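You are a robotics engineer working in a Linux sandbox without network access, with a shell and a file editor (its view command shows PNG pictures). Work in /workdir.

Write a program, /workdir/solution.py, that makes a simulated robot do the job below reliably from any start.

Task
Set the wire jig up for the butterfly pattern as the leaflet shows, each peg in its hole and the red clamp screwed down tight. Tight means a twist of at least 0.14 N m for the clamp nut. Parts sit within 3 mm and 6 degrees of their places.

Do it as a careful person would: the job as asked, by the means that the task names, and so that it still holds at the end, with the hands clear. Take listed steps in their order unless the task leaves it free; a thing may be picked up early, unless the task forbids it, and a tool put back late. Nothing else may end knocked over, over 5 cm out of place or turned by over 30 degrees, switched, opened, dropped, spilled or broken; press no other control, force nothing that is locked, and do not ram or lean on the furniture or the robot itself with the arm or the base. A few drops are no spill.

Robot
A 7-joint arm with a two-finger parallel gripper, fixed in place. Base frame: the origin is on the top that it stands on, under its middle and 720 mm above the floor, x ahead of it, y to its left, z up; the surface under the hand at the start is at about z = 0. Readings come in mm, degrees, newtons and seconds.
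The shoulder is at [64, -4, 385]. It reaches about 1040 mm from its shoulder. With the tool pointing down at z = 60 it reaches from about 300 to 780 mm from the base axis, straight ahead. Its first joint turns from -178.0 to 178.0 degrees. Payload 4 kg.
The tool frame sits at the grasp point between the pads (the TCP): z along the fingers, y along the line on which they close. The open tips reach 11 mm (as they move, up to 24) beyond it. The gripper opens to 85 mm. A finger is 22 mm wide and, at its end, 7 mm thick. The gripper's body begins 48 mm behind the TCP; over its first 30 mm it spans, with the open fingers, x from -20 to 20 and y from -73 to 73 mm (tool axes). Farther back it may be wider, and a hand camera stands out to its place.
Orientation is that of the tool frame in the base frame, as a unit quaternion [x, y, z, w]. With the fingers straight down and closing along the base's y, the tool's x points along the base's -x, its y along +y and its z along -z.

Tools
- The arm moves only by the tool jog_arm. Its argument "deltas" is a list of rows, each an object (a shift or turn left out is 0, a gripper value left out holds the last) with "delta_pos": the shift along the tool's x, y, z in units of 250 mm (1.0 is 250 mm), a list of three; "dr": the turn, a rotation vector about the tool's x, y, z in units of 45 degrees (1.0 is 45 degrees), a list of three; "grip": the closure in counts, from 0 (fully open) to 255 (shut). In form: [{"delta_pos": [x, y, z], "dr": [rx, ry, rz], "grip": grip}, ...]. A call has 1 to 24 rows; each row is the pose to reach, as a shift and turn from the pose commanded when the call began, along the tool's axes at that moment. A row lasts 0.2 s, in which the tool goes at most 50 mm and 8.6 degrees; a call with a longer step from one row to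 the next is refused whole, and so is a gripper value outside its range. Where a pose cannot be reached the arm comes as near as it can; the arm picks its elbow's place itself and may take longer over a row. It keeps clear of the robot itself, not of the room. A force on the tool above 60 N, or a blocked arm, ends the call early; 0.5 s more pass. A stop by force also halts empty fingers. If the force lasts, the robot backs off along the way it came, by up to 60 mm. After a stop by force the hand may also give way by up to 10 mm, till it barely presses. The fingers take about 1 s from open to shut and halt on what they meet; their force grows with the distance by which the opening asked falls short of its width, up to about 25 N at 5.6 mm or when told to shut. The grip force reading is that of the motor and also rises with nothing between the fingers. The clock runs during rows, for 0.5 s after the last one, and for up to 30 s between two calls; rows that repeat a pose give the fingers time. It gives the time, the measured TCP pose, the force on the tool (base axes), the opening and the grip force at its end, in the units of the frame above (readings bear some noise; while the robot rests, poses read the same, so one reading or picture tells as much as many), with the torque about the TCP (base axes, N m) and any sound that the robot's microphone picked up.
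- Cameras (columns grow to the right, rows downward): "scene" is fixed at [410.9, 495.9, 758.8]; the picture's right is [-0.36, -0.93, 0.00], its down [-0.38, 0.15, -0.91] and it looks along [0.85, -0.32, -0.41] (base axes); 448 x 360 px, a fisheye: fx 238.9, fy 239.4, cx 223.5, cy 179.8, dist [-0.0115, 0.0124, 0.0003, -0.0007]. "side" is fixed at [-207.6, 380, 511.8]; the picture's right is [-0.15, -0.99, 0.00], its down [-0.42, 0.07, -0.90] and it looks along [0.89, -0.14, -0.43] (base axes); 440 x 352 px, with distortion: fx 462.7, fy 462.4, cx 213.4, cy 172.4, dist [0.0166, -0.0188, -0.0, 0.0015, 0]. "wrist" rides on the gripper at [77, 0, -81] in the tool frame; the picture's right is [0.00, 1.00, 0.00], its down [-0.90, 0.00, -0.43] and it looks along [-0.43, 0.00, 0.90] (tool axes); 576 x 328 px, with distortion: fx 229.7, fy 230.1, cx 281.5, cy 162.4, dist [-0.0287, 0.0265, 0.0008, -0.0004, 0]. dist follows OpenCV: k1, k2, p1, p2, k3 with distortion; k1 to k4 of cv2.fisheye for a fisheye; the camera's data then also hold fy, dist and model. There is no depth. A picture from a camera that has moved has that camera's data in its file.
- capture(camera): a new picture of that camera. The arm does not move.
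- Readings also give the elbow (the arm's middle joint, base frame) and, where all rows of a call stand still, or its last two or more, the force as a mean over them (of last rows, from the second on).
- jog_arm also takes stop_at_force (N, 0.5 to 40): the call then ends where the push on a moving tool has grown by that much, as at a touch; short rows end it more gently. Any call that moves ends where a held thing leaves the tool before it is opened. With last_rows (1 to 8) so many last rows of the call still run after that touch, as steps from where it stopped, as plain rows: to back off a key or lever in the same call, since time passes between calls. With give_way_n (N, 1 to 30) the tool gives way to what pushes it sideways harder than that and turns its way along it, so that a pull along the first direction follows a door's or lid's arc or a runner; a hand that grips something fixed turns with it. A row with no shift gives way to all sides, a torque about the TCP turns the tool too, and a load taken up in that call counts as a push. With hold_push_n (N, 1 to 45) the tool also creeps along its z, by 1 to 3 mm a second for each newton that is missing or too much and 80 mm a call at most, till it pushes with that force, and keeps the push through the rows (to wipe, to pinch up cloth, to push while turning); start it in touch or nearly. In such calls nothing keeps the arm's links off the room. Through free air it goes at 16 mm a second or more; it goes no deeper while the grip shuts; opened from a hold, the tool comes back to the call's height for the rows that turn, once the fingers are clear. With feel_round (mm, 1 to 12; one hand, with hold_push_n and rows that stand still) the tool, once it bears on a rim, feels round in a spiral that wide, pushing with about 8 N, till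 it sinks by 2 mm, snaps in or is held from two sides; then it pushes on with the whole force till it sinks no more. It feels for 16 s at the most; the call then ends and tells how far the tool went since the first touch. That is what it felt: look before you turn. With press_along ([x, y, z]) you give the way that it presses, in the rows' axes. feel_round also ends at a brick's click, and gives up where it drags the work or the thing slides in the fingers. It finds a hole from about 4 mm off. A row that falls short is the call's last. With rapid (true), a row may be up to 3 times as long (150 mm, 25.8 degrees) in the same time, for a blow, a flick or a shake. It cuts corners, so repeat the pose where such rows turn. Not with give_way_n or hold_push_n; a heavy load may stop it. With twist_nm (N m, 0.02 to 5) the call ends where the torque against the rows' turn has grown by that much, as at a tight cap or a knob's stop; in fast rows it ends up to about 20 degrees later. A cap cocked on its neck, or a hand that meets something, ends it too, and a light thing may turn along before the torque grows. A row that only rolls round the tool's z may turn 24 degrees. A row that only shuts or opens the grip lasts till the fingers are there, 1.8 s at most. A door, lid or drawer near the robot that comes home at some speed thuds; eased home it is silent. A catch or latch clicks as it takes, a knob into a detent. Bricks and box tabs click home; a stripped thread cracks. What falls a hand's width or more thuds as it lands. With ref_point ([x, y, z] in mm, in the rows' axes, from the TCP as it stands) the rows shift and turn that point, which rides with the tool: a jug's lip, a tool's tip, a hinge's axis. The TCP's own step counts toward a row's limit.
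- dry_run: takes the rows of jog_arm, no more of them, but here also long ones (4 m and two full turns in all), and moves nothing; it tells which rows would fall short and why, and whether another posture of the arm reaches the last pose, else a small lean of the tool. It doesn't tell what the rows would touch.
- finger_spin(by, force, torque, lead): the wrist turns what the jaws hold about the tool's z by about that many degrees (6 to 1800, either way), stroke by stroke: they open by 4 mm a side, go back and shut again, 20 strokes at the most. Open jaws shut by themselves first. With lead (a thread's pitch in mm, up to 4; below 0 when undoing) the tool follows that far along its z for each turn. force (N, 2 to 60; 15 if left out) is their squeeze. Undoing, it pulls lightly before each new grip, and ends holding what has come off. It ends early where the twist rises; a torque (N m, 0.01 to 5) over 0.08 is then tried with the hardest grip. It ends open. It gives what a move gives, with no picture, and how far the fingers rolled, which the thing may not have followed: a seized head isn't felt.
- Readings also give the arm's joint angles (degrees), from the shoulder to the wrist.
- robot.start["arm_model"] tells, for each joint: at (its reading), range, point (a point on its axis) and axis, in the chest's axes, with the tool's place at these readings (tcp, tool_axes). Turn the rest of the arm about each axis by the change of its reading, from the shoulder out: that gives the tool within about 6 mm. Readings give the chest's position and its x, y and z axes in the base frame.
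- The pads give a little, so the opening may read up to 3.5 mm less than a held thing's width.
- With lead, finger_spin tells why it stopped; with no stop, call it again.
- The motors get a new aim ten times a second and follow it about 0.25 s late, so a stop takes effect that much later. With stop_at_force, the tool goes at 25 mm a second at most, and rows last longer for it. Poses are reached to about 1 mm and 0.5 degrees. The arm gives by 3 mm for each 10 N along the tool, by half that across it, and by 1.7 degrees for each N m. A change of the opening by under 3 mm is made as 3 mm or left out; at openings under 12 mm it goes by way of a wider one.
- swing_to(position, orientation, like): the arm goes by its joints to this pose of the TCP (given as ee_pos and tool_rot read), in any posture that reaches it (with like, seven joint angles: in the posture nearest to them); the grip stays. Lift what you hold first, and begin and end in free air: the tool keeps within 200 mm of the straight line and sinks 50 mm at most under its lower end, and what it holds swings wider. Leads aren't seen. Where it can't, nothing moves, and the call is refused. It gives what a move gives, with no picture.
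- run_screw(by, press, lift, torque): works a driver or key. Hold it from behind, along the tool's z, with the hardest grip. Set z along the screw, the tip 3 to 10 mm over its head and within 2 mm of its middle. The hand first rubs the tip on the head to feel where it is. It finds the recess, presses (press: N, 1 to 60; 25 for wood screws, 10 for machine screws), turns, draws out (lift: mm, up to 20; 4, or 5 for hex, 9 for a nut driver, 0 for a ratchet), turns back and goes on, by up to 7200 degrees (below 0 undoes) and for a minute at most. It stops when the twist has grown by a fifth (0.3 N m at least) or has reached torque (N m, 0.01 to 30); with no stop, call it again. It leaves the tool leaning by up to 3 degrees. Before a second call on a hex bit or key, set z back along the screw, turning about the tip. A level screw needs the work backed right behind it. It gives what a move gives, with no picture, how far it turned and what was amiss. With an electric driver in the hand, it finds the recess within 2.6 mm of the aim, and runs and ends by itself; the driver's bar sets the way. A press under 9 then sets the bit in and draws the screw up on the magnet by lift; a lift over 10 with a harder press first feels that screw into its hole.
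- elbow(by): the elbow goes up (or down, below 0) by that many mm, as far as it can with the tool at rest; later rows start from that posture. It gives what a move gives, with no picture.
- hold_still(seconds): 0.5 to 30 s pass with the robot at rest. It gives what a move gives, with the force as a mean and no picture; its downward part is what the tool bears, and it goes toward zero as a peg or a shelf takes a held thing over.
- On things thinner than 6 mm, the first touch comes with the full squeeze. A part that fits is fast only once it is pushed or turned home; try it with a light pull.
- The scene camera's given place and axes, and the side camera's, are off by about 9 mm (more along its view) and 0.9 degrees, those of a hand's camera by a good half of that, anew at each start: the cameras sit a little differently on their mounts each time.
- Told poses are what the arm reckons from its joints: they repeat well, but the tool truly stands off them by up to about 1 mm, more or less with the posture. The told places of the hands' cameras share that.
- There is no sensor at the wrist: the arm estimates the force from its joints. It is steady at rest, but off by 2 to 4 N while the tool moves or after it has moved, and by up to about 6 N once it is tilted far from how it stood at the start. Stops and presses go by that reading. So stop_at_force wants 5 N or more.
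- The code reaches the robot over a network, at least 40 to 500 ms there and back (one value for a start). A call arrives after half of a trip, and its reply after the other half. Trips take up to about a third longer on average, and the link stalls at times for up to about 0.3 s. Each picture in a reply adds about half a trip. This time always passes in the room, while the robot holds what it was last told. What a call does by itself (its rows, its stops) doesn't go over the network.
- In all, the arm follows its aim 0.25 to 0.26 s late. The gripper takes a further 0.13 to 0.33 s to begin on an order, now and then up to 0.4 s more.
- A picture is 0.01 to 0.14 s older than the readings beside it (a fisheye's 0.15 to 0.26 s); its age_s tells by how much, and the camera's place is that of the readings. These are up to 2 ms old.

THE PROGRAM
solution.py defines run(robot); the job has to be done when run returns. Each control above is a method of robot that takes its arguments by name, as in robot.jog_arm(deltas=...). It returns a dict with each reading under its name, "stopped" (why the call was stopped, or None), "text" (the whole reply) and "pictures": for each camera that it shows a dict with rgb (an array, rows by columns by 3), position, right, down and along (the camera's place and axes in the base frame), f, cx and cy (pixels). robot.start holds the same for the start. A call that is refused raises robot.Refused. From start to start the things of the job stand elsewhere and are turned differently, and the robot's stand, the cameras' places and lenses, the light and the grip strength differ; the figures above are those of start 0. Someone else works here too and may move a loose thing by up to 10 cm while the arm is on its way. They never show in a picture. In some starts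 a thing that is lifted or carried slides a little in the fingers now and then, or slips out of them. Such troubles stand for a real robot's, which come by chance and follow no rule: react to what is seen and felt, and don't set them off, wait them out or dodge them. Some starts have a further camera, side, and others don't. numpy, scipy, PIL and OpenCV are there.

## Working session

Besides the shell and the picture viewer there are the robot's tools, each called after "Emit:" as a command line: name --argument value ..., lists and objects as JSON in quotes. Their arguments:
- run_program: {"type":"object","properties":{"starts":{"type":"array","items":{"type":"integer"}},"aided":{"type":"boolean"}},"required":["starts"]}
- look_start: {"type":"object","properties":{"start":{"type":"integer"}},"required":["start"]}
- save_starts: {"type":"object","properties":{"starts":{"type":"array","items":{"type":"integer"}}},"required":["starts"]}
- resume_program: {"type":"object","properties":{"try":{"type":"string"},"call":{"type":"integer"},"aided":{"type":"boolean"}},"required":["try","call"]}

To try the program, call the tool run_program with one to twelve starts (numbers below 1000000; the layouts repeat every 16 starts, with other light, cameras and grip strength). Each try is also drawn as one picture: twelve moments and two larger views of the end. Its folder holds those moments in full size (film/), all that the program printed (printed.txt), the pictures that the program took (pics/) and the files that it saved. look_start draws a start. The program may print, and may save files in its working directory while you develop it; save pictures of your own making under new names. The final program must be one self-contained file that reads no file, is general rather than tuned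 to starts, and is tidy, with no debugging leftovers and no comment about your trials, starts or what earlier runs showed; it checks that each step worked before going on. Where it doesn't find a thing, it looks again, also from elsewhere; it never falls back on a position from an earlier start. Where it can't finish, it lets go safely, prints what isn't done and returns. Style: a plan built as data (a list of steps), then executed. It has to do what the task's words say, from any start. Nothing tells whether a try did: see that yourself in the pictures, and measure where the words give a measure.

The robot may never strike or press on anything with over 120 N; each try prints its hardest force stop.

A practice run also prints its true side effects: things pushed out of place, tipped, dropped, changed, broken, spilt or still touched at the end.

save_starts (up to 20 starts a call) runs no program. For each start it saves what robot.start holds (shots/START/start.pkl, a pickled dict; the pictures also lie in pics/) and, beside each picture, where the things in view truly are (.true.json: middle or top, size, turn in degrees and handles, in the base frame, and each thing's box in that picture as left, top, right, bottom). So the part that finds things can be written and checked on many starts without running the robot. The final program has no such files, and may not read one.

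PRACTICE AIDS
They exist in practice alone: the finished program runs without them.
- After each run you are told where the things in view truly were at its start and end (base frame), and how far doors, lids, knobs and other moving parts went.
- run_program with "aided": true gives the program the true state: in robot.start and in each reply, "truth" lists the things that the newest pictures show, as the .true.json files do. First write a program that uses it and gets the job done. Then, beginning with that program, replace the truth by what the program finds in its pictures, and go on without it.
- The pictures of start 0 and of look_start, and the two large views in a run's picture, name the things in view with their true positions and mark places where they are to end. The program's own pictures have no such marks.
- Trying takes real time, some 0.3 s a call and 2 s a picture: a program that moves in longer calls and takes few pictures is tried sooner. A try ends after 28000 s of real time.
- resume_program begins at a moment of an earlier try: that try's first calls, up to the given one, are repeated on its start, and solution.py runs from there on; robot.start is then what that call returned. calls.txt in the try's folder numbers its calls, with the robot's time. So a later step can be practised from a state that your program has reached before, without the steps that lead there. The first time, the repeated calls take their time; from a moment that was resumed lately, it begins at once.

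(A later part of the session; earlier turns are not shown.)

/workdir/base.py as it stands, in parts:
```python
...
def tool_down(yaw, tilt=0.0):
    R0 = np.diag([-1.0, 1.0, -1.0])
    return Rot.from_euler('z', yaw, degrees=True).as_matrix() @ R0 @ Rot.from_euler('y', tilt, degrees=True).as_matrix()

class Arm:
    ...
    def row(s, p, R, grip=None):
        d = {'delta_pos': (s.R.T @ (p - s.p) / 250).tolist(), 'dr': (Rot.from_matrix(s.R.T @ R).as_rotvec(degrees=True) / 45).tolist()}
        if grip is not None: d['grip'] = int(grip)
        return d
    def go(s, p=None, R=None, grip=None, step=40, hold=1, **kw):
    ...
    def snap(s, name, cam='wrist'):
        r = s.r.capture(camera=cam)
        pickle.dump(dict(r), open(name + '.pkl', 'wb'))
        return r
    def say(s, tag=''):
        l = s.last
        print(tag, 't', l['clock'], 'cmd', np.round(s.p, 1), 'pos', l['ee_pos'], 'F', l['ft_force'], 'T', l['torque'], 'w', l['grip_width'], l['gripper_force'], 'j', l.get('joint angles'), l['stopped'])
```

View /workdir/view/l0.png

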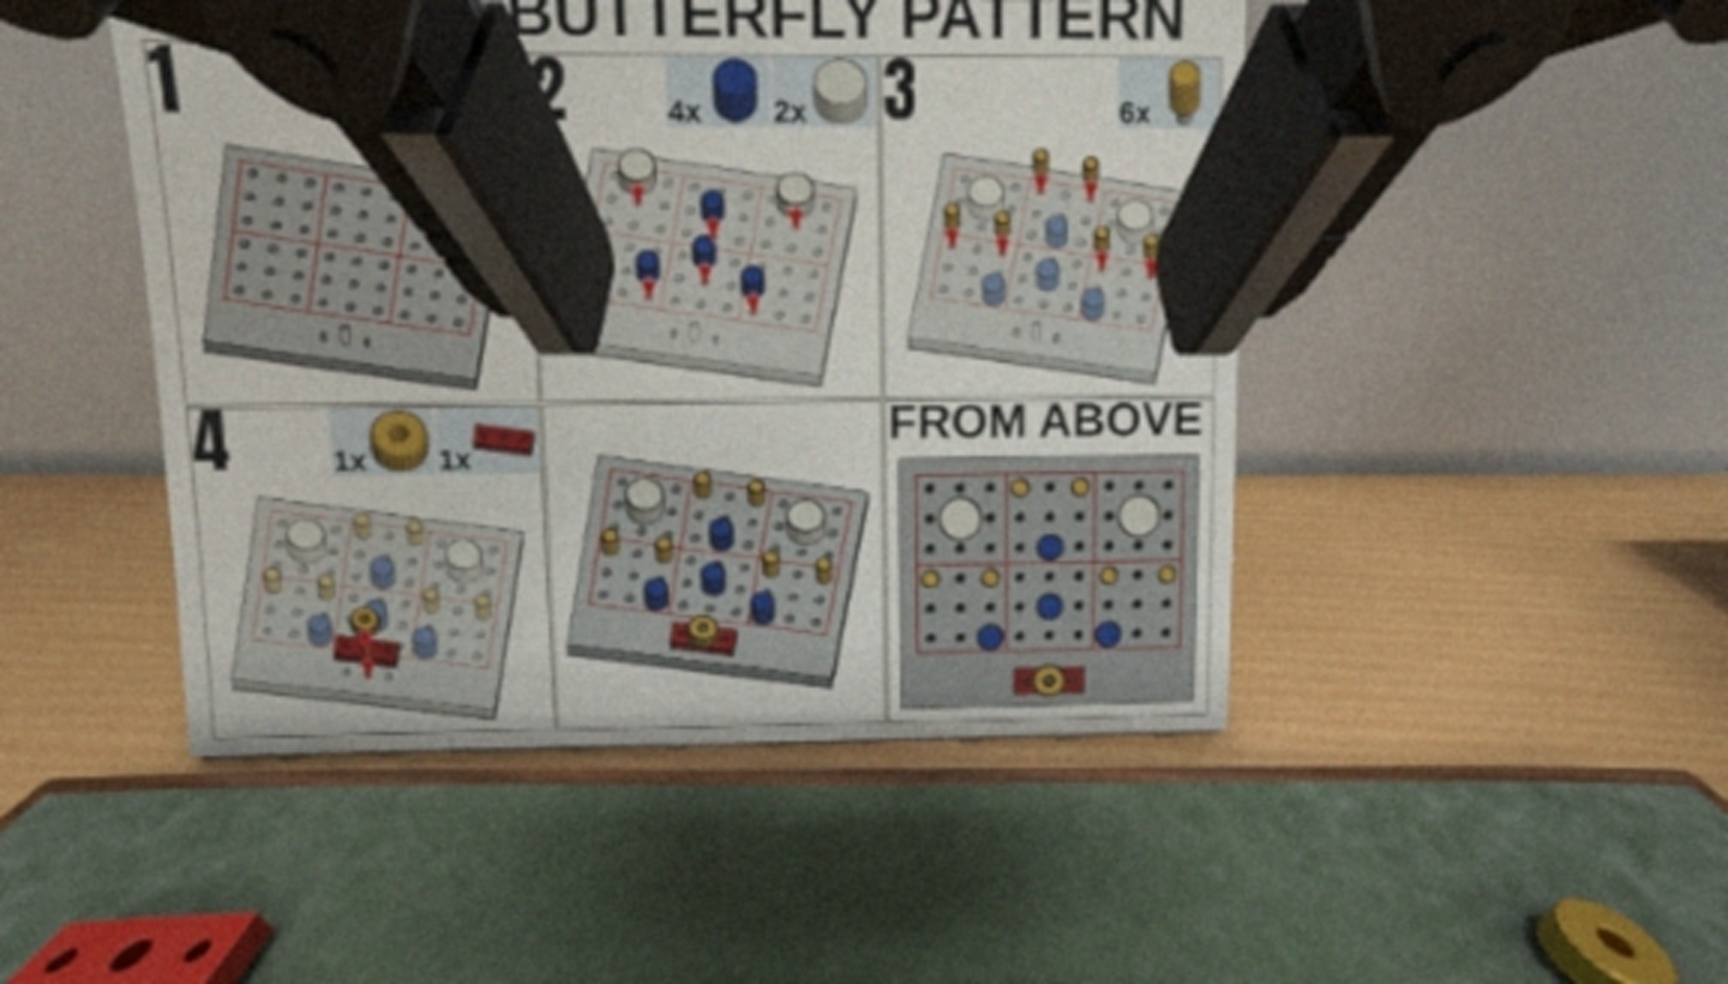

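View /workdir/view/l1.png

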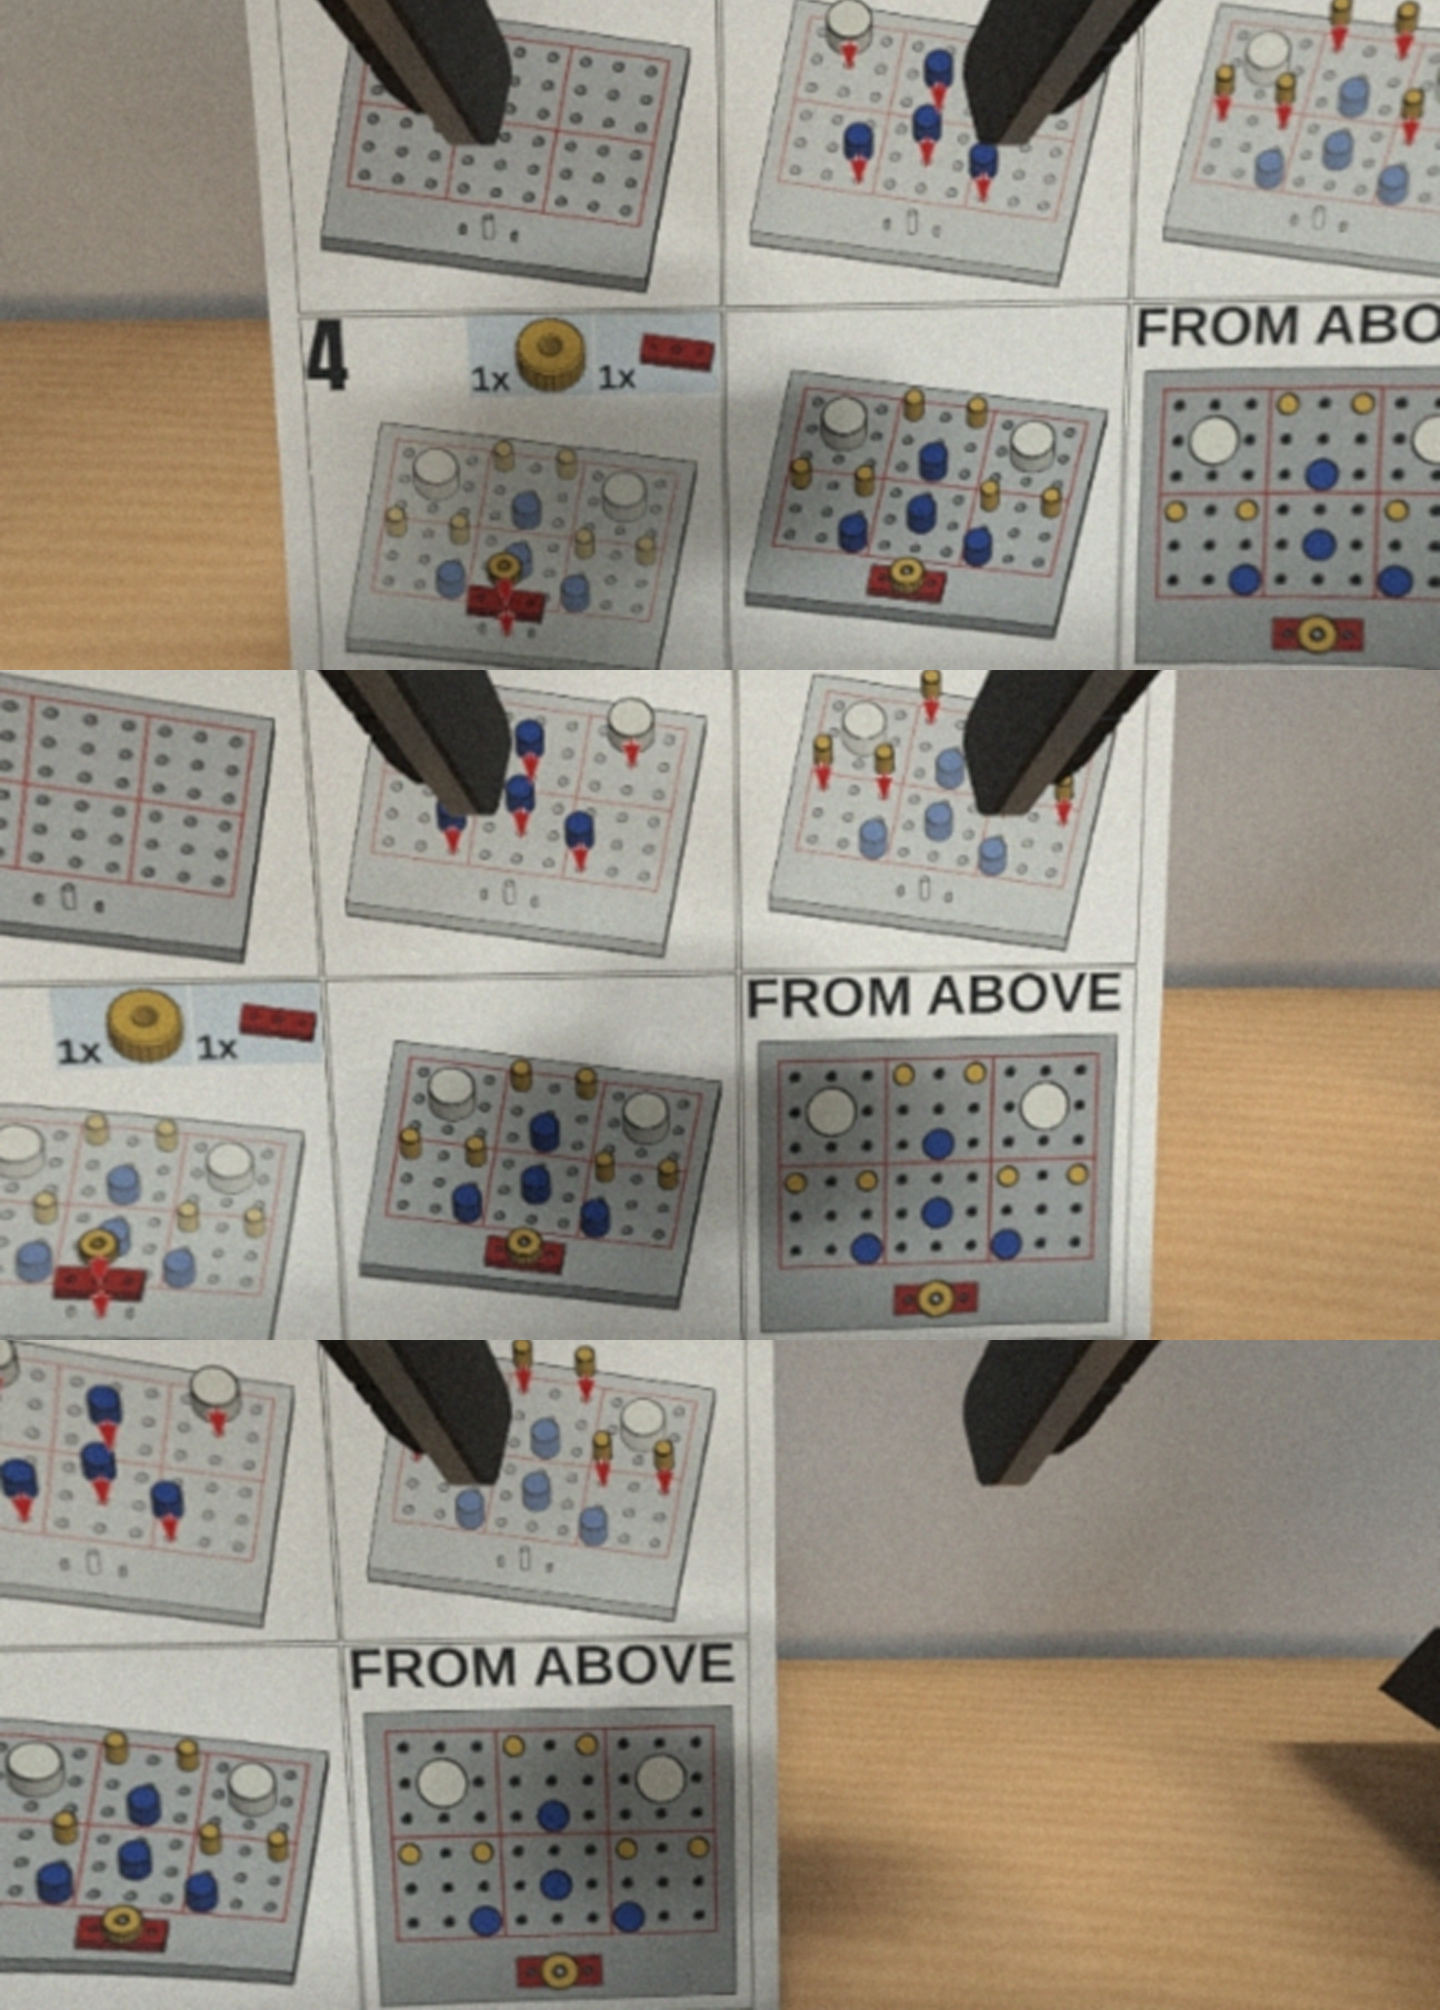

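View /workdir/view/l2.png

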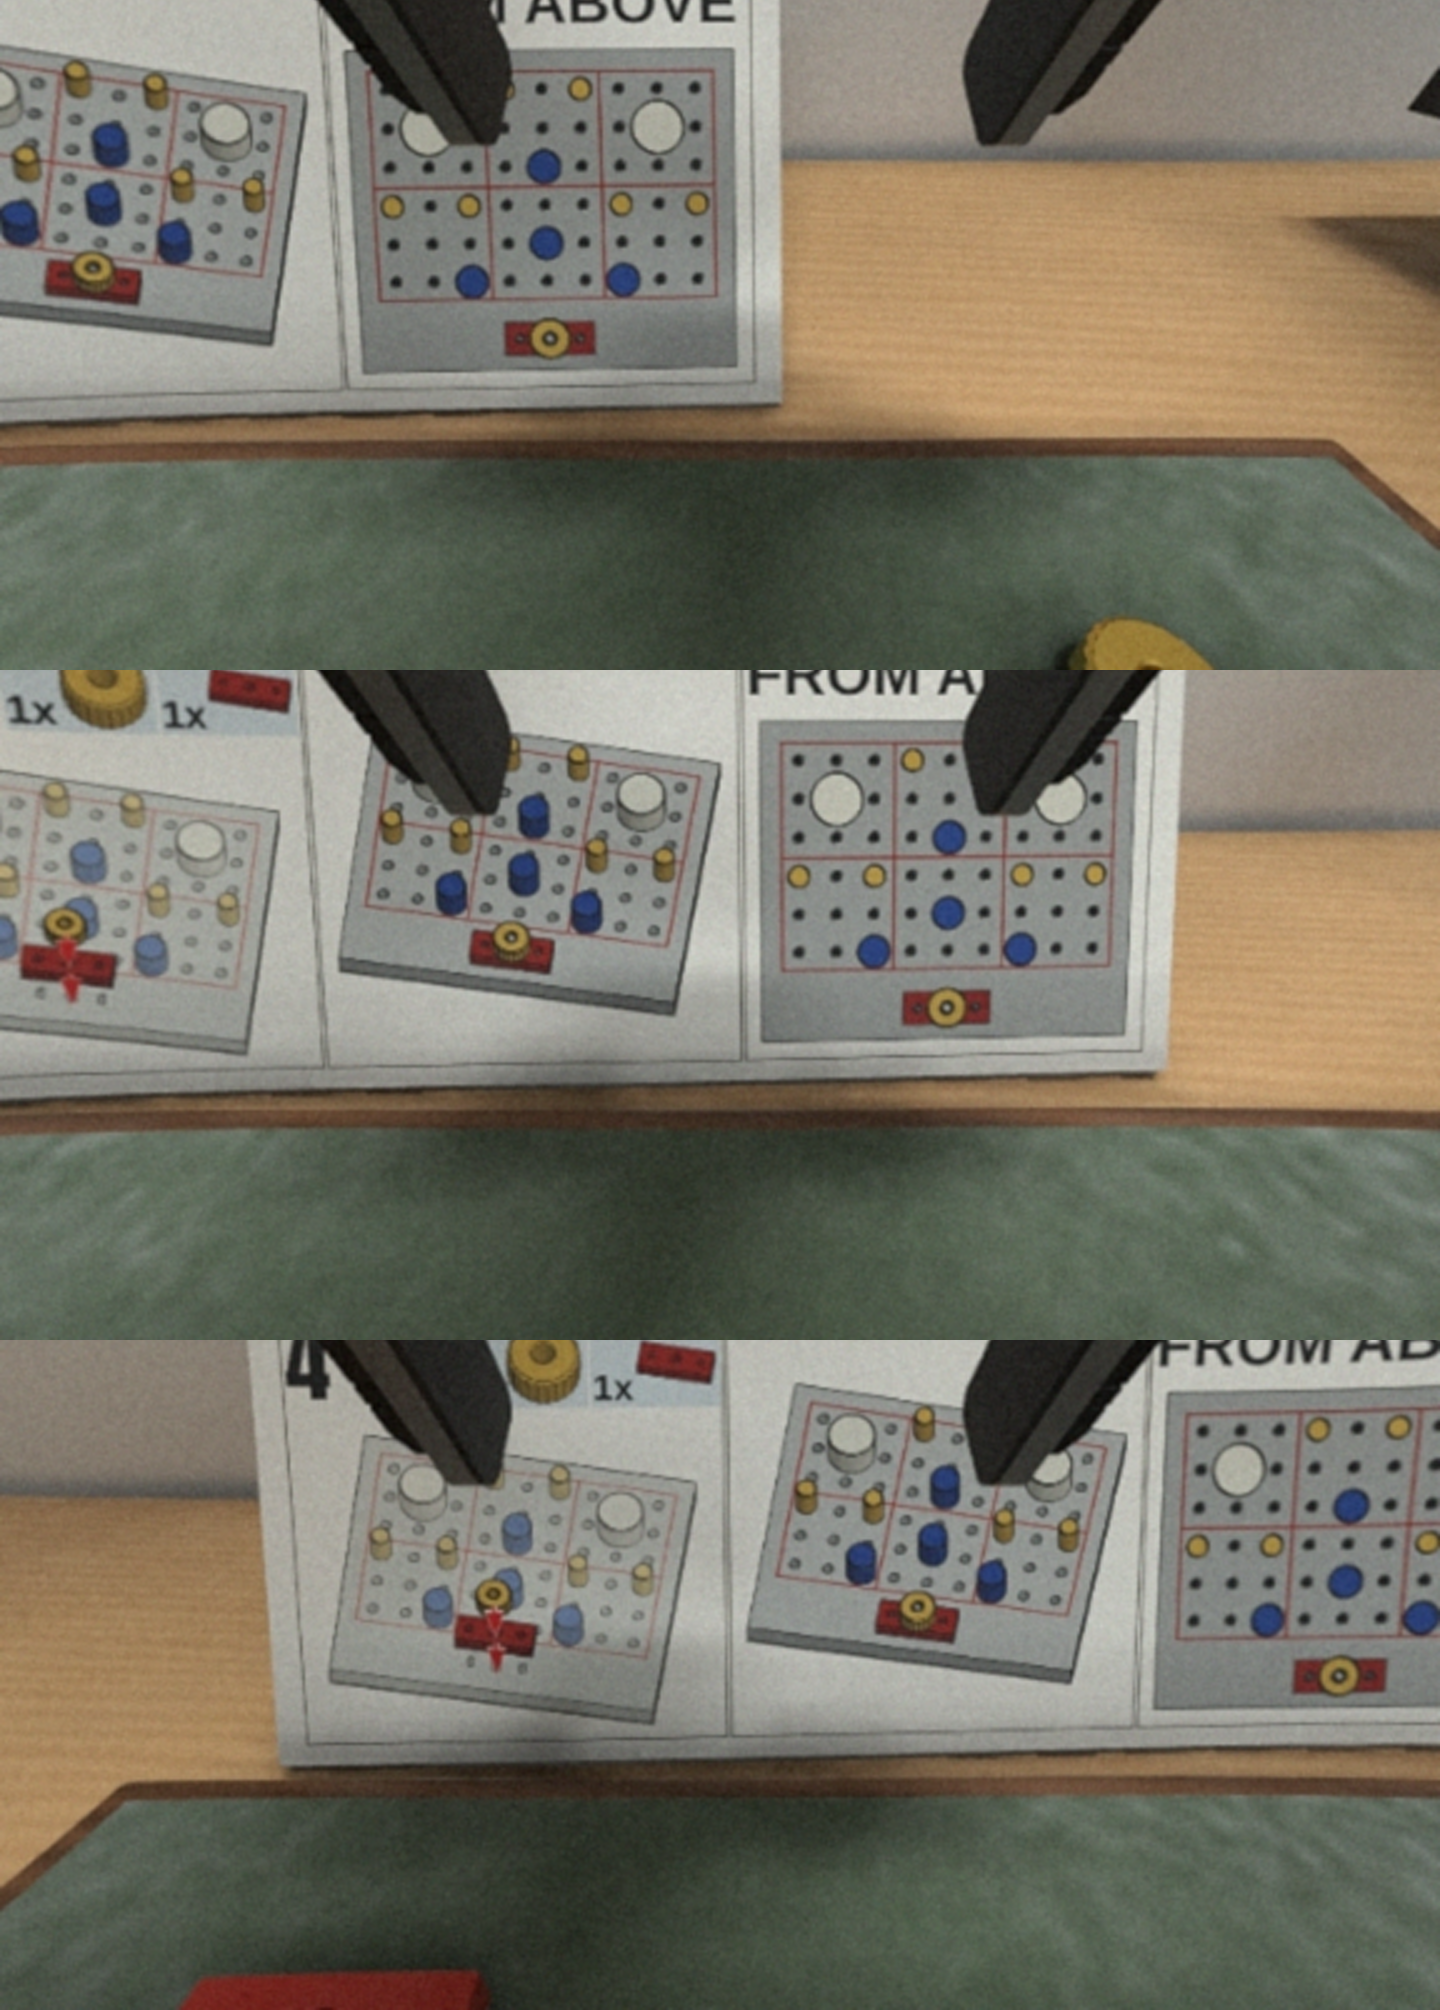

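View /workdir/view/p.png

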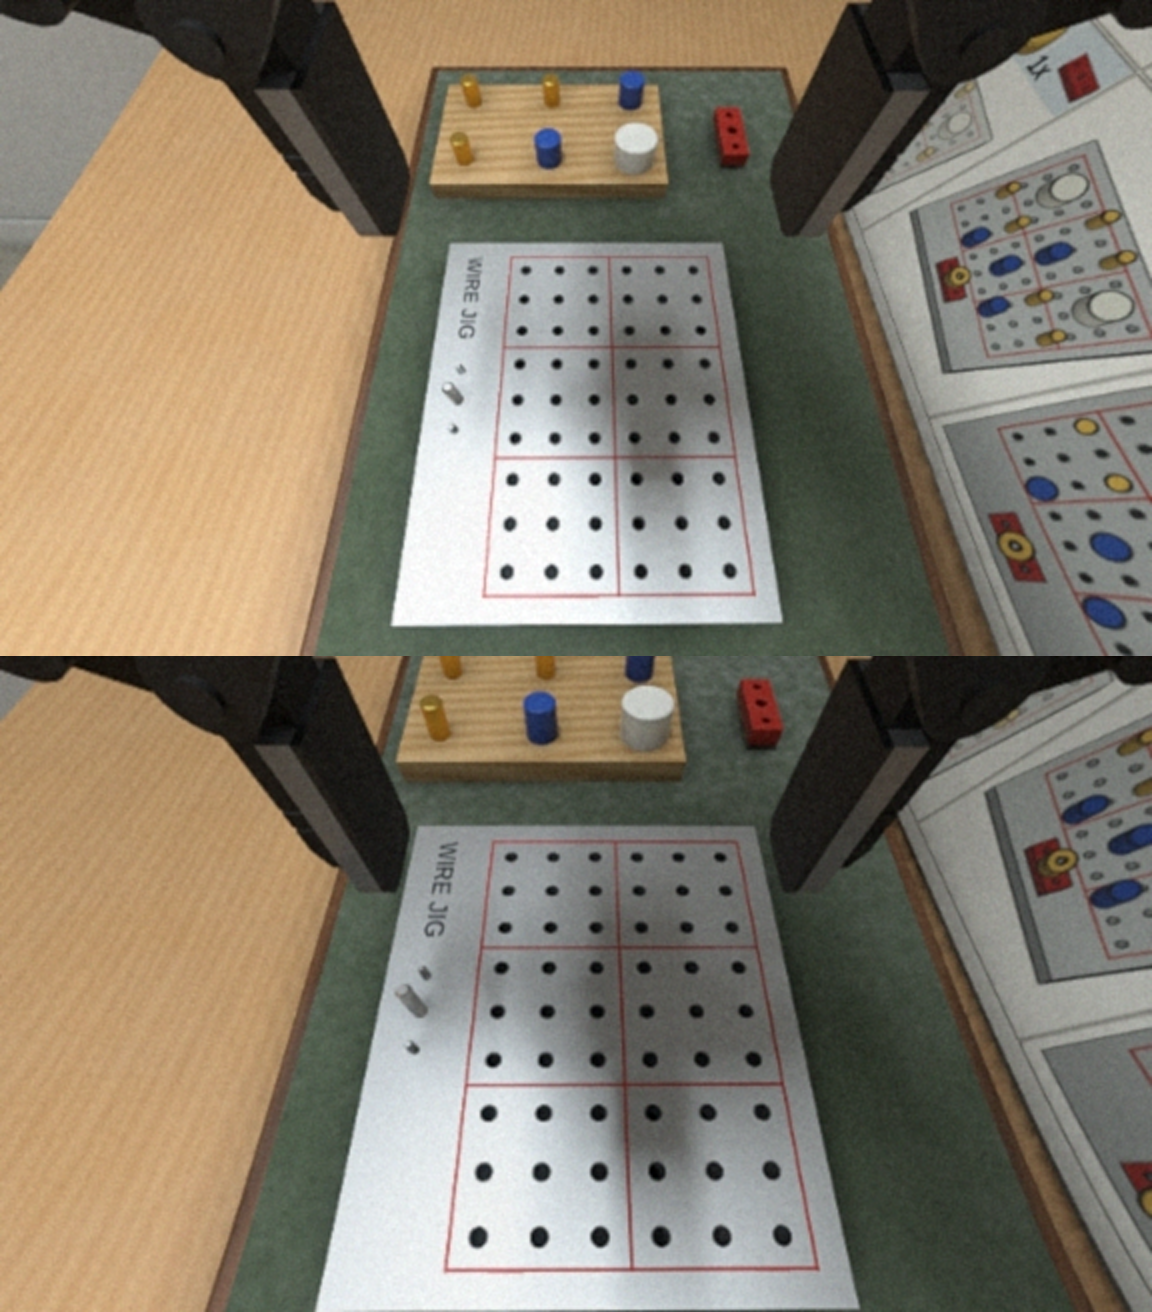

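```bash
cd /workdir; python3 -c "
import pickle,cv2,numpy as np
ims=[]
for s in range(16):
    d=pickle.load(open(f'shots/{s}/start.pkl','rb'))
    import json,glob
    t=[x for f in glob.glob(f'shots/{s}/pics/*.true.json') for x in json.load(open(f))['things']]
    n=[x for x in t if x['name']=='clamp nut'][0]['centre']
    best=None
    p=d['pictures']['wrist']
    # plane of the leaflet
    o=np.array([n[0]+200+260, n[1]-93, 0]); u=np.array([-1,0,0.]); v=np.array([0,-np.sin(np.radians(36)),np.cos(np.radians(36))])
    U,V=np.meshgrid(np.arange(200,540,1.0),np.arange(200,-20,-1.0))
    out=[]
    for c in ['wrist','side']:
        p=d['pictures'][c]
        X=o+U[...,None]*u+V[...,None]*v-p['position']
        z=X@p['along']; x=X@p['right']/z; y=X@p['down']/z
        out.append(cv2.remap(p['rgb'][:,:,::-1].copy(),(x*p['f']+p['cx']).astype('f4'),(y*p['fy']+p['cy']).astype('f4'),cv2.INTER_CUBIC))
    im=np.hstack(out); cv2.putText(im,str(s),(5,20),0,0.8,(0,0,255),2); ims.append(im)
ims+= [ims[0]*0]*2
cv2.imwrite('view/leaf.png',np.vstack([np.hstack(ims[i:i+3]) for i in range(0,18,3)]))
"
```

```text
(no output)
```

View /workdir/view/leaf.png

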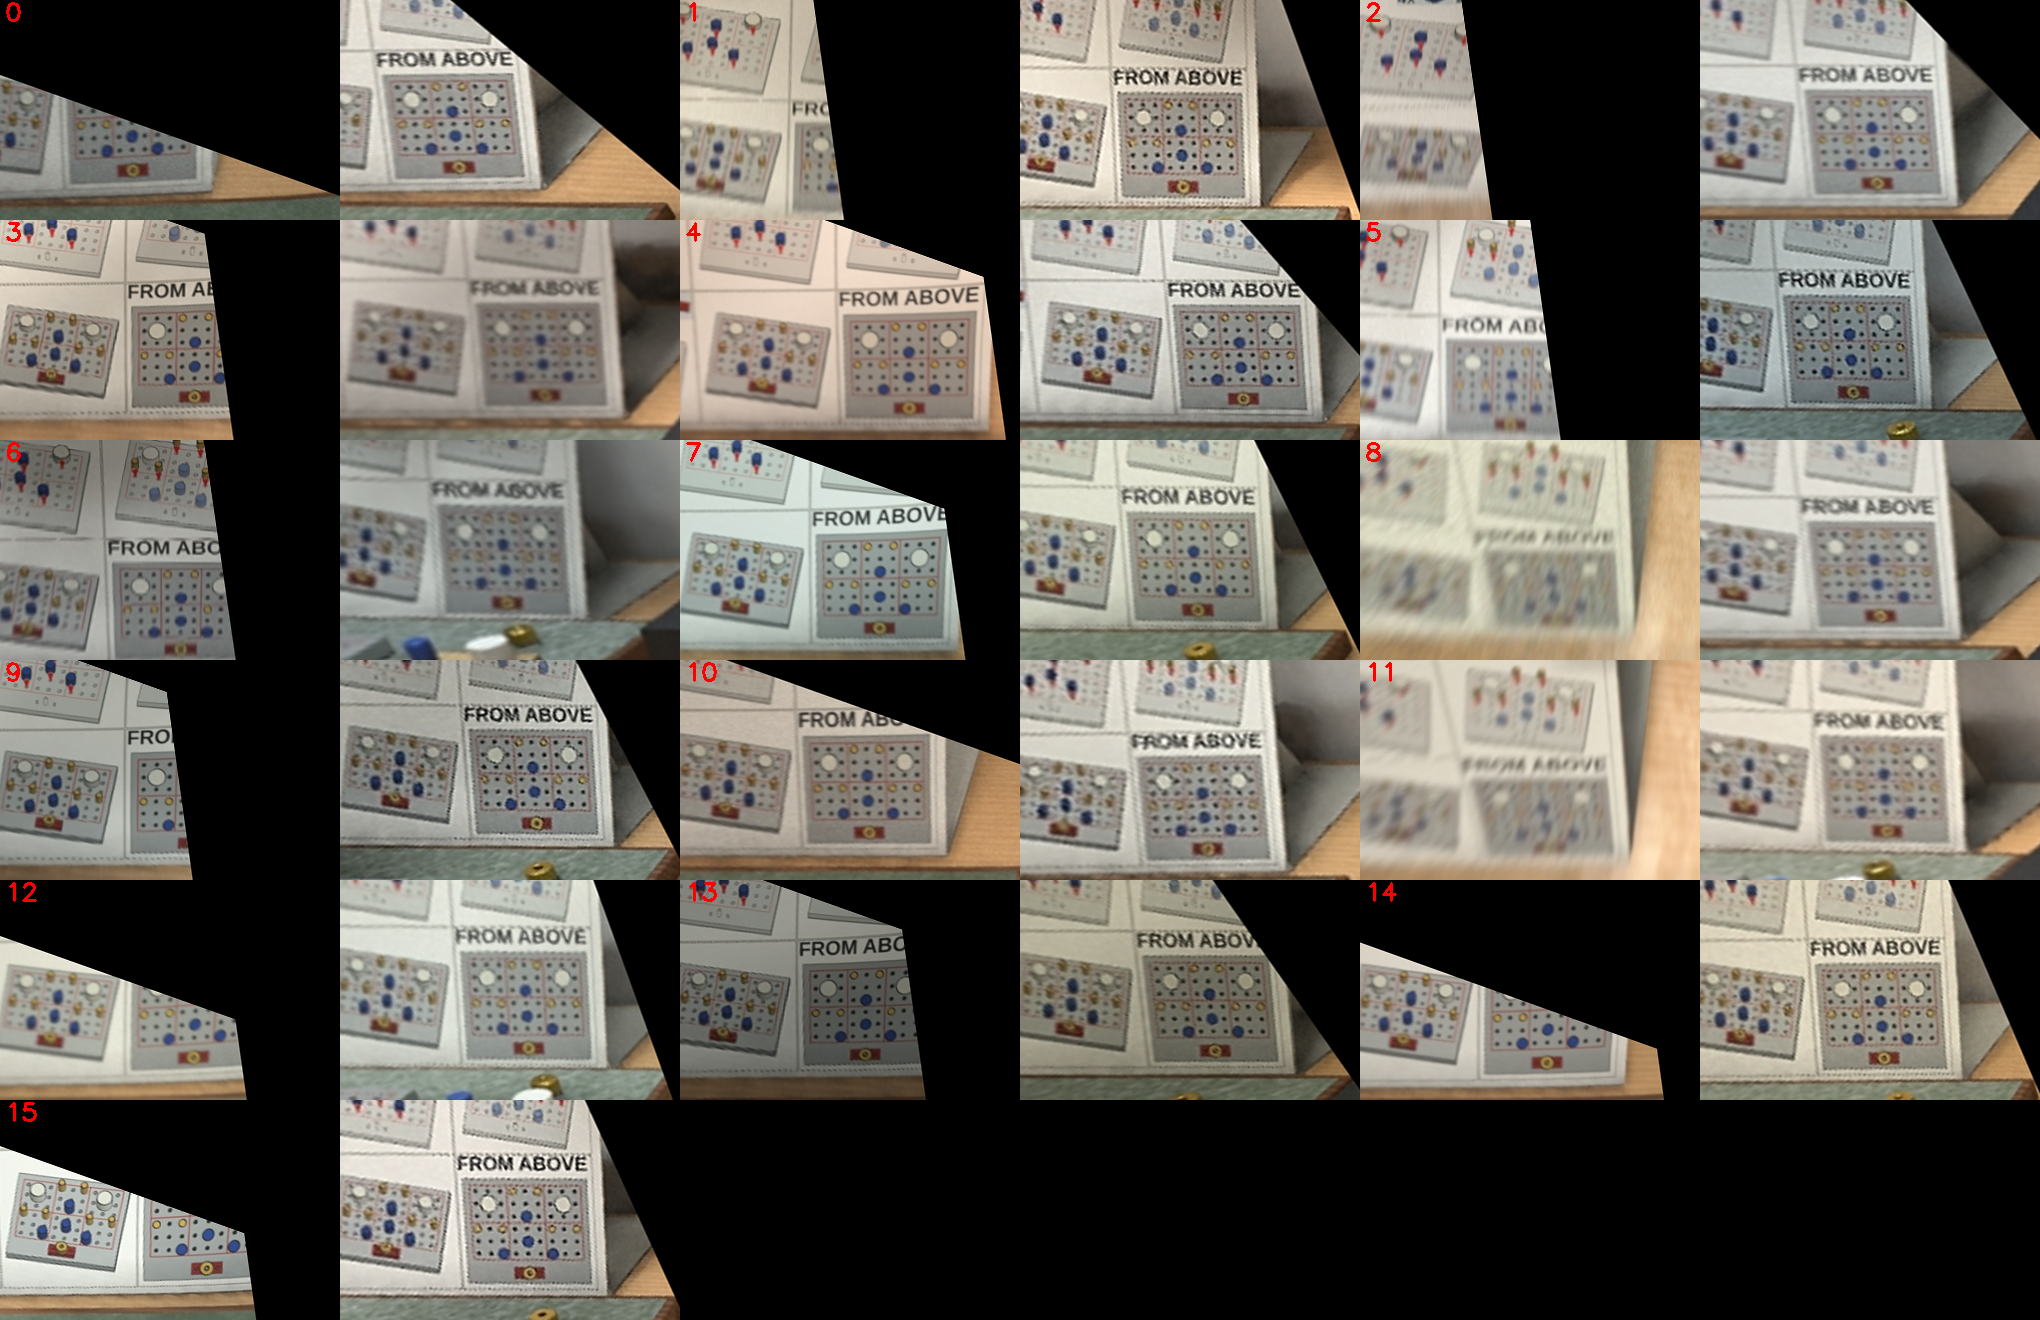

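```bash
cd /workdir; cat > t1.py <<'EOF'
import pickle,cv2,numpy as np
from scipy.optimize import least_squares
from scipy.spatial.transform import Rotation as Rot
D=[pickle.load(open(f'runs/003_start0/{n}.pkl','rb')) for n in ['p0','p1','p2']]
print(D[0].keys()); print({k:v for k,v in D[0]['pictures']['wrist'].items() if k!='rgb'})
print(D[0].get('truth'))
def K(p): return np.array([[p['f'],0,p['cx']],[0,p['fy'],p['cy']],[0,0,1]])
for d in D:
    p=d['pictures']['wrist']
    g=cv2.cvtColor(p['rgb'],cv2.COLOR_RGB2GRAY).astype('f4')
    bg=cv2.morphologyEx(cv2.GaussianBlur(g,(0,0),0.8),cv2.MORPH_CLOSE,np.ones((15,15)))
    r=1-g/bg
    n,lab,st,c=cv2.connectedComponentsWithStats(((r>0.5)&(bg>90)).astype('u1'))
    pts=[]
    for i in range(1,n):
        if 4<=st[i,4]<120 and 0.5<st[i,2]/st[i,3]<2:
            m=cv2.dilate((lab==i).astype('u1'),np.ones((3,3)))>0
            w=np.clip(r,0,0.7)*m; yy,xx=np.mgrid[:g.shape[0],:g.shape[1]]
            pts.append([(w*xx).sum()/w.sum(),(w*yy).sum()/w.sum(),w.sum()/0.7])
    pts=np.array(pts)
    u=cv2.undistortPoints(pts[:,None,:2].copy(),K(p),p['dist'])[:,0]
    Rc=np.array([p['right'],p['down'],p['along']]).T
    dd=np.c_[u,np.ones(len(u))]@Rc.T
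    X=p['position']+dd*((38-p['position'][2])/dd[:,2])[:,None]
    ok=(abs(X[:,0]-534)<95)&(X[:,1]>90)&(X[:,1]<215)
    X=X[ok]; 
    print(len(X)); 
    ix=np.round((X[:,0]-X[:,0].min())/20); iy=np.round((X[:,1]-X[:,1].min())/20)
    A=np.c_[ix-4,iy-2.5,np.ones(len(X))]; s=np.linalg.lstsq(A,X[:,:2],rcond=None)[0]; print(s, np.std(A@s-X[:,:2]))
    obj=np.c_[(ix-4)*20,(iy-2.5)*20,0*ix]
    _,rv,tv=cv2.solvePnP(obj,pts[ok,:2].copy(),K(p),p['dist'])
    pr=cv2.projectPoints(obj,rv,tv,K(p),p['dist'])[0][:,0]
    print('pnp',np.std(pr-pts[ok,:2]), p['position']+Rc@tv[:,0], Rot.from_matrix(Rc@cv2.Rodrigues(rv)[0]).as_rotvec(degrees=True))
EOF
python3 t1.py
```

```text
dict_keys(['stopped', 'text', 'taken', 'truth', 'pictures'])
{'position': array([456.8, 172.8, 281.8]), 'right': array([1.0e-04, 1.0e+00, 1.4e-03]), 'down': array([ 9.025e-01, -7.000e-04,  4.307e-01]), 'along': array([ 0.4307,  0.0012, -0.9025]), 'f': 229.7, 'cx': 281.5, 'cy': 162.4, 'fy': 230.1, 'dist': array([-0.0287,  0.0265,  0.0008, -0.0004,  0.    ]), 'model': 'radial', 'age_s': 0.127}
[{'name': 'large peg', 'centre': [705.0, 140.0, 42.0], 'size': [28.0, 28.0, 32.0], 'yaw': -180.0, 'tilt': 0, 'foot_top_z': [26.0, 58.0]}, {'name': 'large peg', 'centre': [305.0, 140.0, 42.0], 'size': [28.0, 28.0, 32.0], 'yaw': -180.0, 'tilt': 0, 'foot_top_z': [26.0, 58.0]}, {'name': 'medium peg', 'centre': [763.0, 140.0, 42.0], 'size': [18.0, 18.0, 32.0], 'yaw': -180.0, 'tilt': 0, 'foot_top_z': [26.0, 58.0]}, {'name': 'medium peg', 'centre': [363.0, 140.0, 42.0], 'size': [18.0, 18.0, 32.0], 'yaw': -180.0, 'tilt': 0, 'foot_top_z': [26.0, 58.0]}, {'name': 'medium peg', 'centre': [705.0, 198.0, 42.0], 'size': [18.0, 18.0, 32.0], 'yaw': -180.0, 'tilt': 0, 'foot_top_z': [26.0, 58.0]}, {'name': 'medium peg', 'centre': [305.0, 198.0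, 42.0], 'size': [18.0, 18.0, 32.0], 'yaw': -180.0, 'tilt': 0, 'foot_top_z': [26.0, 58.0]}, {'name': 'small peg', 'centre': [763.0, 198.0, 42.0], 'size': [12.0, 12.0, 32.0], 'yaw': 180.0, 'tilt': 0, 'foot_top_z': [26.0, 58.0]}, {'name': 'small peg', 'centre': [363.0, 198.0, 42.0], 'size': [12.0, 12.0, 32.0], 'yaw': 180.0, 'tilt': 0, 'foot_top_z': [26.0, 58.0]}, {'name': 'small peg', 'centre': [705.0, 256.0, 42.0], 'size': [12.0, 12.0, 32.0], 'yaw': 180.0, 'tilt': 0, 'foot_top_z': [26.0, 58.0]}, {'name': 'small peg', 'centre': [305.0, 256.0, 42.0], 'size': [12.0, 12.0, 32.0], 'yaw': 180.0, 'tilt': 0, 'foot_top_z': [26.0, 58.0]}, {'name': 'small peg', 'centre': [763.0, 256.0, 42.0], 'size': [12.0, 12.0, 32.0], 'yaw': 180.0, 'tilt': 0, 'foot_top_z': [26.0, 58.0]}, {'name': 'small peg', 'centre': [363.0, 256.0, 42.0], 'size': [12.0, 12.0, 32.0], 'yaw': 180.0, 'tilt': 0, 'foot_top_z': [26.0, 58.0]}, {'name': 'wire clamp', 'centre': [734.0, 68.0, 34.0], 'size': [48.0, 18.0, 10.0], 'yaw': 180.0, 'tilt': 0, 'foot_top_z': [29.0, 39.0]}, {'name': 'clamp nut', 'centre': [334.0, 68.0, 34.0], 'size': [22.0, 22.0, 12.0], 'yaw': 180.0, 'tilt': 0, 'foot_top_z': [28.0, 40.0]}, {'name': 'wire jig plate', 'centre': [534.0, 173.0, 43.0], 'size': [200.0, 168.0, 37.0], 'yaw': 180.0, 'tilt': 0, 'foot_top_z': [24.0, 61.0]}, {'name': 'wire jig project board', 'centre': [534.0, 153.0, 19.0], 'size': [590.0, 300.0, 38.0], 'yaw': 180.0, 'tilt': 0, 'foot_top_z': [0.0, 38.0]}]
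54
[[ 2.09789682e+01  9.77121039e-02]
 [-6.67134393e-02  2.10409799e+01]
 [ 5.30813382e+02  1.59117286e+02]] 0.1004811684414768
pnp 0.052906075318807824 [527.2643677  159.77195851  50.02137372] [0.25811649 0.49104843 0.2460779 ]
52
[[ 1.97980477e+01  8.74856252e-02]
 [-4.60455063e-02  2.14165541e+01]
 [ 5.30396141e+02  1.58614889e+02]] 3.8116213540138246
pnp 2.5338970540112484 [527.95709626 159.56374211  49.04196201] [-0.20369305  6.49801094 -0.1497914 ]
45
[[ 2.08531194e+01  7.21265132e-02]
 [-9.41563537e-02  2.07847326e+01]
 [ 5.35268965e+02  1.63865842e+02]] 0.09119947160715947
pnp 0.0571573726543705 [535.16151277 167.39022874  50.09874662] [ 0.51131174 -0.24869679  0.27810902]
```

```bash
cd /workdir; python3 - <<'EOF'
s=open('base.py').read()
s=s.replace("pickle.dump(dict(r), open(name + '.pkl', 'wb'))","d = dict(r); d['state'] = {k: v for k, v in s.last.items() if k != 'pictures'}\n        pickle.dump(d, open(name + '.pkl', 'wb'))")
open('base.py','w').write(s)
EOF
cat > exp2.py <<'EOF'
def look(a, at, yaw, tilt, dist, name):
    R = tool_down(yaw, tilt)
    cam = np.array(at, float) - dist * (R @ np.array([-0.43, 0, 0.9]) - 0.15 * R @ np.array([-0.9, 0, -0.43]))
    p = cam - R @ np.array([77, 0, -81])
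    a.go(p, R, hold=2); a.say(name); a.snap(name)

def run(robot):
    a = Arm(robot)
    a.go([534, 200, 300])
    C = [534, 163, 42]
    look(a, C, -20, 0, 230, 'c0')
    look(a, C, -90, 0, 200, 'c1')
    look(a, C, -135, 0, 200, 'c2')
    look(a, C, -180, 0, 200, 'c3')
    look(a, C, -180, 25, 200, 'c4')
    look(a, C, -180, -15, 200, 'c5')
    look(a, C, -180, 0, 300, 'c6')
    look(a, C, -225, 0, 200, 'c7')
    look(a, C, -270, 15, 200, 'c8')
    look(a, C, -180, 0, 170, 'c9')
    R = tool_down(-180)
    a.go([564, 173, 80], R, grip=255, hold=6); a.say(); a.snap('closed')
    r = a.go([564, 173, 55], step=2, stop_at_force=6); print(r['text'])
    r = robot.hold_still(seconds=1); print(r['text'])
    a.go([564, 173, 100], R); a.say()
    for g in [230, 200, 170, 140, 100, 0]:
        a.go(grip=g, hold=3); a.say(f'g{g}'); a.snap(f'g{g}')
    for P in [(763,256,66),(763,198,66),(763,140,66),(763,306,66),(713,356,66),(734,68,50),(305,140,66),(255,140,66),(284,68,50),(334,18,50),(284,118,50)]:
        for yaw in [-180]:
            y = yaw + np.degrees(np.arctan2(P[1], P[0]-60))
            r = robot.dry_run(deltas=[a.row(np.array(P, float), tool_down(y))]); print(P, r['text'])
    look(a, [363,198,48], -180, 0, 190, 'r0')
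    look(a, [334,68,34], -180, 0, 160, 'r1')
    a.go([534, 173, 150])
    look(a, [720,198,48], -180, 15, 190, 'r2')
    look(a, [734,68,34], -180, 15, 160, 'r3')
EOF
cat base.py exp2.py > solution.py
```

```text
(no output)
```

Emit:
run_program --starts '[0]'

```text
start 0: the program ran to its end; ended at 57 s after 58 calls; force stops 0; side effects: none; picture: runs/004_start0/film.png
truly, at the start (base frame, mm): large peg middle [705.0, 140.0, 42.0], turned -180.0 degrees; large peg middle [305.0, 140.0, 42.0], turned -180.0 degrees; medium peg middle [763.0, 140.0, 42.0], turned -180.0 degrees; medium peg middle [363.0, 140.0, 42.0], turned -180.0 degrees; medium peg middle [705.0, 198.0, 42.0], turned -180.0 degrees; medium peg middle [305.0, 198.0, 42.0], turned -180.0 degrees; small peg middle [763.0, 198.0, 42.0], turned 180.0 degrees; small peg middle [363.0, 198.0, 42.0], turned 180.0 degrees; small peg middle [705.0, 256.0, 42.0], turned 180.0 degrees; small peg middle [305.0, 256.0, 42.0], turned 180.0 degrees; small peg middle [763.0, 256.0, 42.0], turned 180.0 degrees; small peg middle [363.0, 256.0, 42.0], turned 180.0 degrees; wire clamp middle [734.0, 68.0, 34.0], turned 180.0 degrees; clamp nut middle [334.0, 68.0, 34.0], turned 180.0 degrees; wire jig plate middle [534.0, 173.0, 43.0], turned 180.0 degrees; wire jig project board middle [534.0, 153.0, 19.0], turned 180.0 degrees
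truly, at the end (base frame, mm): large peg middle [705.0, 140.0, 42.0], turned 180.0 degrees; large peg middle [305.0, 140.0, 42.0], turned 180.0 degrees; medium peg middle [763.0, 140.0, 42.0], turned -180.0 degrees; medium peg middle [363.0, 140.0, 42.0], turned 180.0 degrees; medium peg middle [705.0, 198.0, 42.0], turned 180.0 degrees; medium peg middle [305.0, 198.0, 42.0], turned -180.0 degrees; small peg middle [763.0, 198.0, 42.0], turned -180.0 degrees; small peg middle [363.0, 198.0, 42.0], turned 180.0 degrees; small peg middle [705.0, 256.0, 42.0], turned -180.0 degrees; small peg middle [305.0, 256.0, 42.0], turned -180.0 degrees; small peg middle [763.0, 256.0, 42.0], turned -180.0 degrees; small peg middle [363.0, 256.0, 42.0], turned 180.0 degrees; wire clamp middle [734.0, 68.0, 34.0], turned 180.0 degrees; clamp nut middle [334.0, 68.0, 34.0], turned -180.0 degrees; wire jig project board middle [534.0, 153.0, 19.0], turned 180.0 degrees; wire jig leaflet middle [601.0, -117.0, 133.0], turned -179.0 degrees
7.9 cmd [564. 173. 100.] pos [564.3, 173.3, 100.0] F [-0.4, 0.3, 0.9] T [0.09, -0.11, -0.06] w 17.8 0.1 j [35.8, 53.8, 29.0, 89.0, -32.8, 45.7, 6.5] None
g170 t 39.8 cmd [564. 173. 100.] pos [564.3, 173.3, 99.9] F [-0.4, 0.2, 0.9] T [0.08, -0.11, -0.07] w 28.0 0.1 j [35.8, 53.8, 29.0, 89.0, -32.8, 45.7, 6.5] None
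g140 t 41.7 cmd [564. 173. 100.] pos [564.3, 173.3, 99.9] F [-0.4, 0.2, 1.0] T [0.09, -0.1, -0.06] w 38.1 0.1 j [35.8, 53.8, 29.0, 89.0, -32.8, 45.7, 6.5] None
g100 t 43.6 cmd [564. 173. 100.] pos [564.3, 173.3, 99.9] F [-0.4, 0.2, 1.0] T [0.1, -0.09, -0.08] w 52.1 0.0 j [35.8, 53.9, 29.0, 89.0, -32.8, 45.7, 6.5] None
g0 t 45.7 cmd [564. 173. 100.] pos [564.2, 173.2, 99.8] F [-0.4, 0.2, 1.0] T [0.09, -0.1, -0.08] w 85.0 0.0 j [35.8, 53.9, 29.0, 89.0, -32.8, 45.7, 6.5] None
(763, 256, 66) would fall short: row 1 (row 1: joint 4 at its end (1 is at the shoulder); short by 11.0 mm and 1.0 degrees; no clear posture reaches the last pose from here; it does with the tool turned by [5.0, -14.0, 0.0] degrees about the base axes)
(763, 198, 66) every row is in reach
(763, 140, 66) every row is in reach
(763, 306, 66) would fall short: row 1 (row 1: joint 4 at its end (1 is at the shoulder); short by 30.0 mm and 3.0 degrees; no clear posture reaches the last pose from here; it does with the tool turned by [28.0, -11.0, 0.0] degrees about the base axes)
(713, 356, 66) would fall short: row 1 (row 1: joint 4 at its end (1 is at the shoulder); short by 7.0 mm and 1.0 degrees; no clear posture reaches the last pose from here; it does with the tool turned by [7.0, -13.0, 0.0] degrees about the base axes)
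(734, 68, 50) every row is in reach
(305, 140, 66) every row is in reach
(255, 140, 66) every row is in reach
(284, 68, 50) every row is in reach
(334, 18, 50) every row is in reach
(284, 118, 50) every row is in reach
r0 t 48.9 cmd [342.  198.  150.3] pos [341.9, 197.1, 149.1] F [-1.1, 0.2, 0.9] T [-0.14, -0.3, -0.02] w 85.0 0.1 j [57.0, 33.1, 30.1, 126.1, -34.3, 28.7, -0.3] None
r1 t 50.8 cmd [304.2  68.  107.3] pos [304.7, 67.6, 105.6] F [-0.6, 1.8, -0.5] T [-0.27, -0.16, -0.15] w 85.0 0.0 j [17.8, 35.0, 3.2, 143.1, -43.0, 2.5, 27.9] None
r2 t 54.9 cmd [673.3 198.  141.3] pos [673.1, 197.9, 141.9] F [-1.5, 0.2, 0.0] T [-0.11, -0.33, -0.12] w 85.0 0.1 j [36.5, 54.2, 30.5, 80.1, -31.5, 38.7, 2.4] None
r3 t 56.8 cmd [686.2  68.   97.1] pos [686.2, 67.8, 97.1] F [-0.8, 0.8, 0.6] T [-0.21, -0.15, 0.01] w 85.0 0.0 j [20.0, 55.6, 23.3, 85.1, -34.9, 30.4, 19.8] None
```

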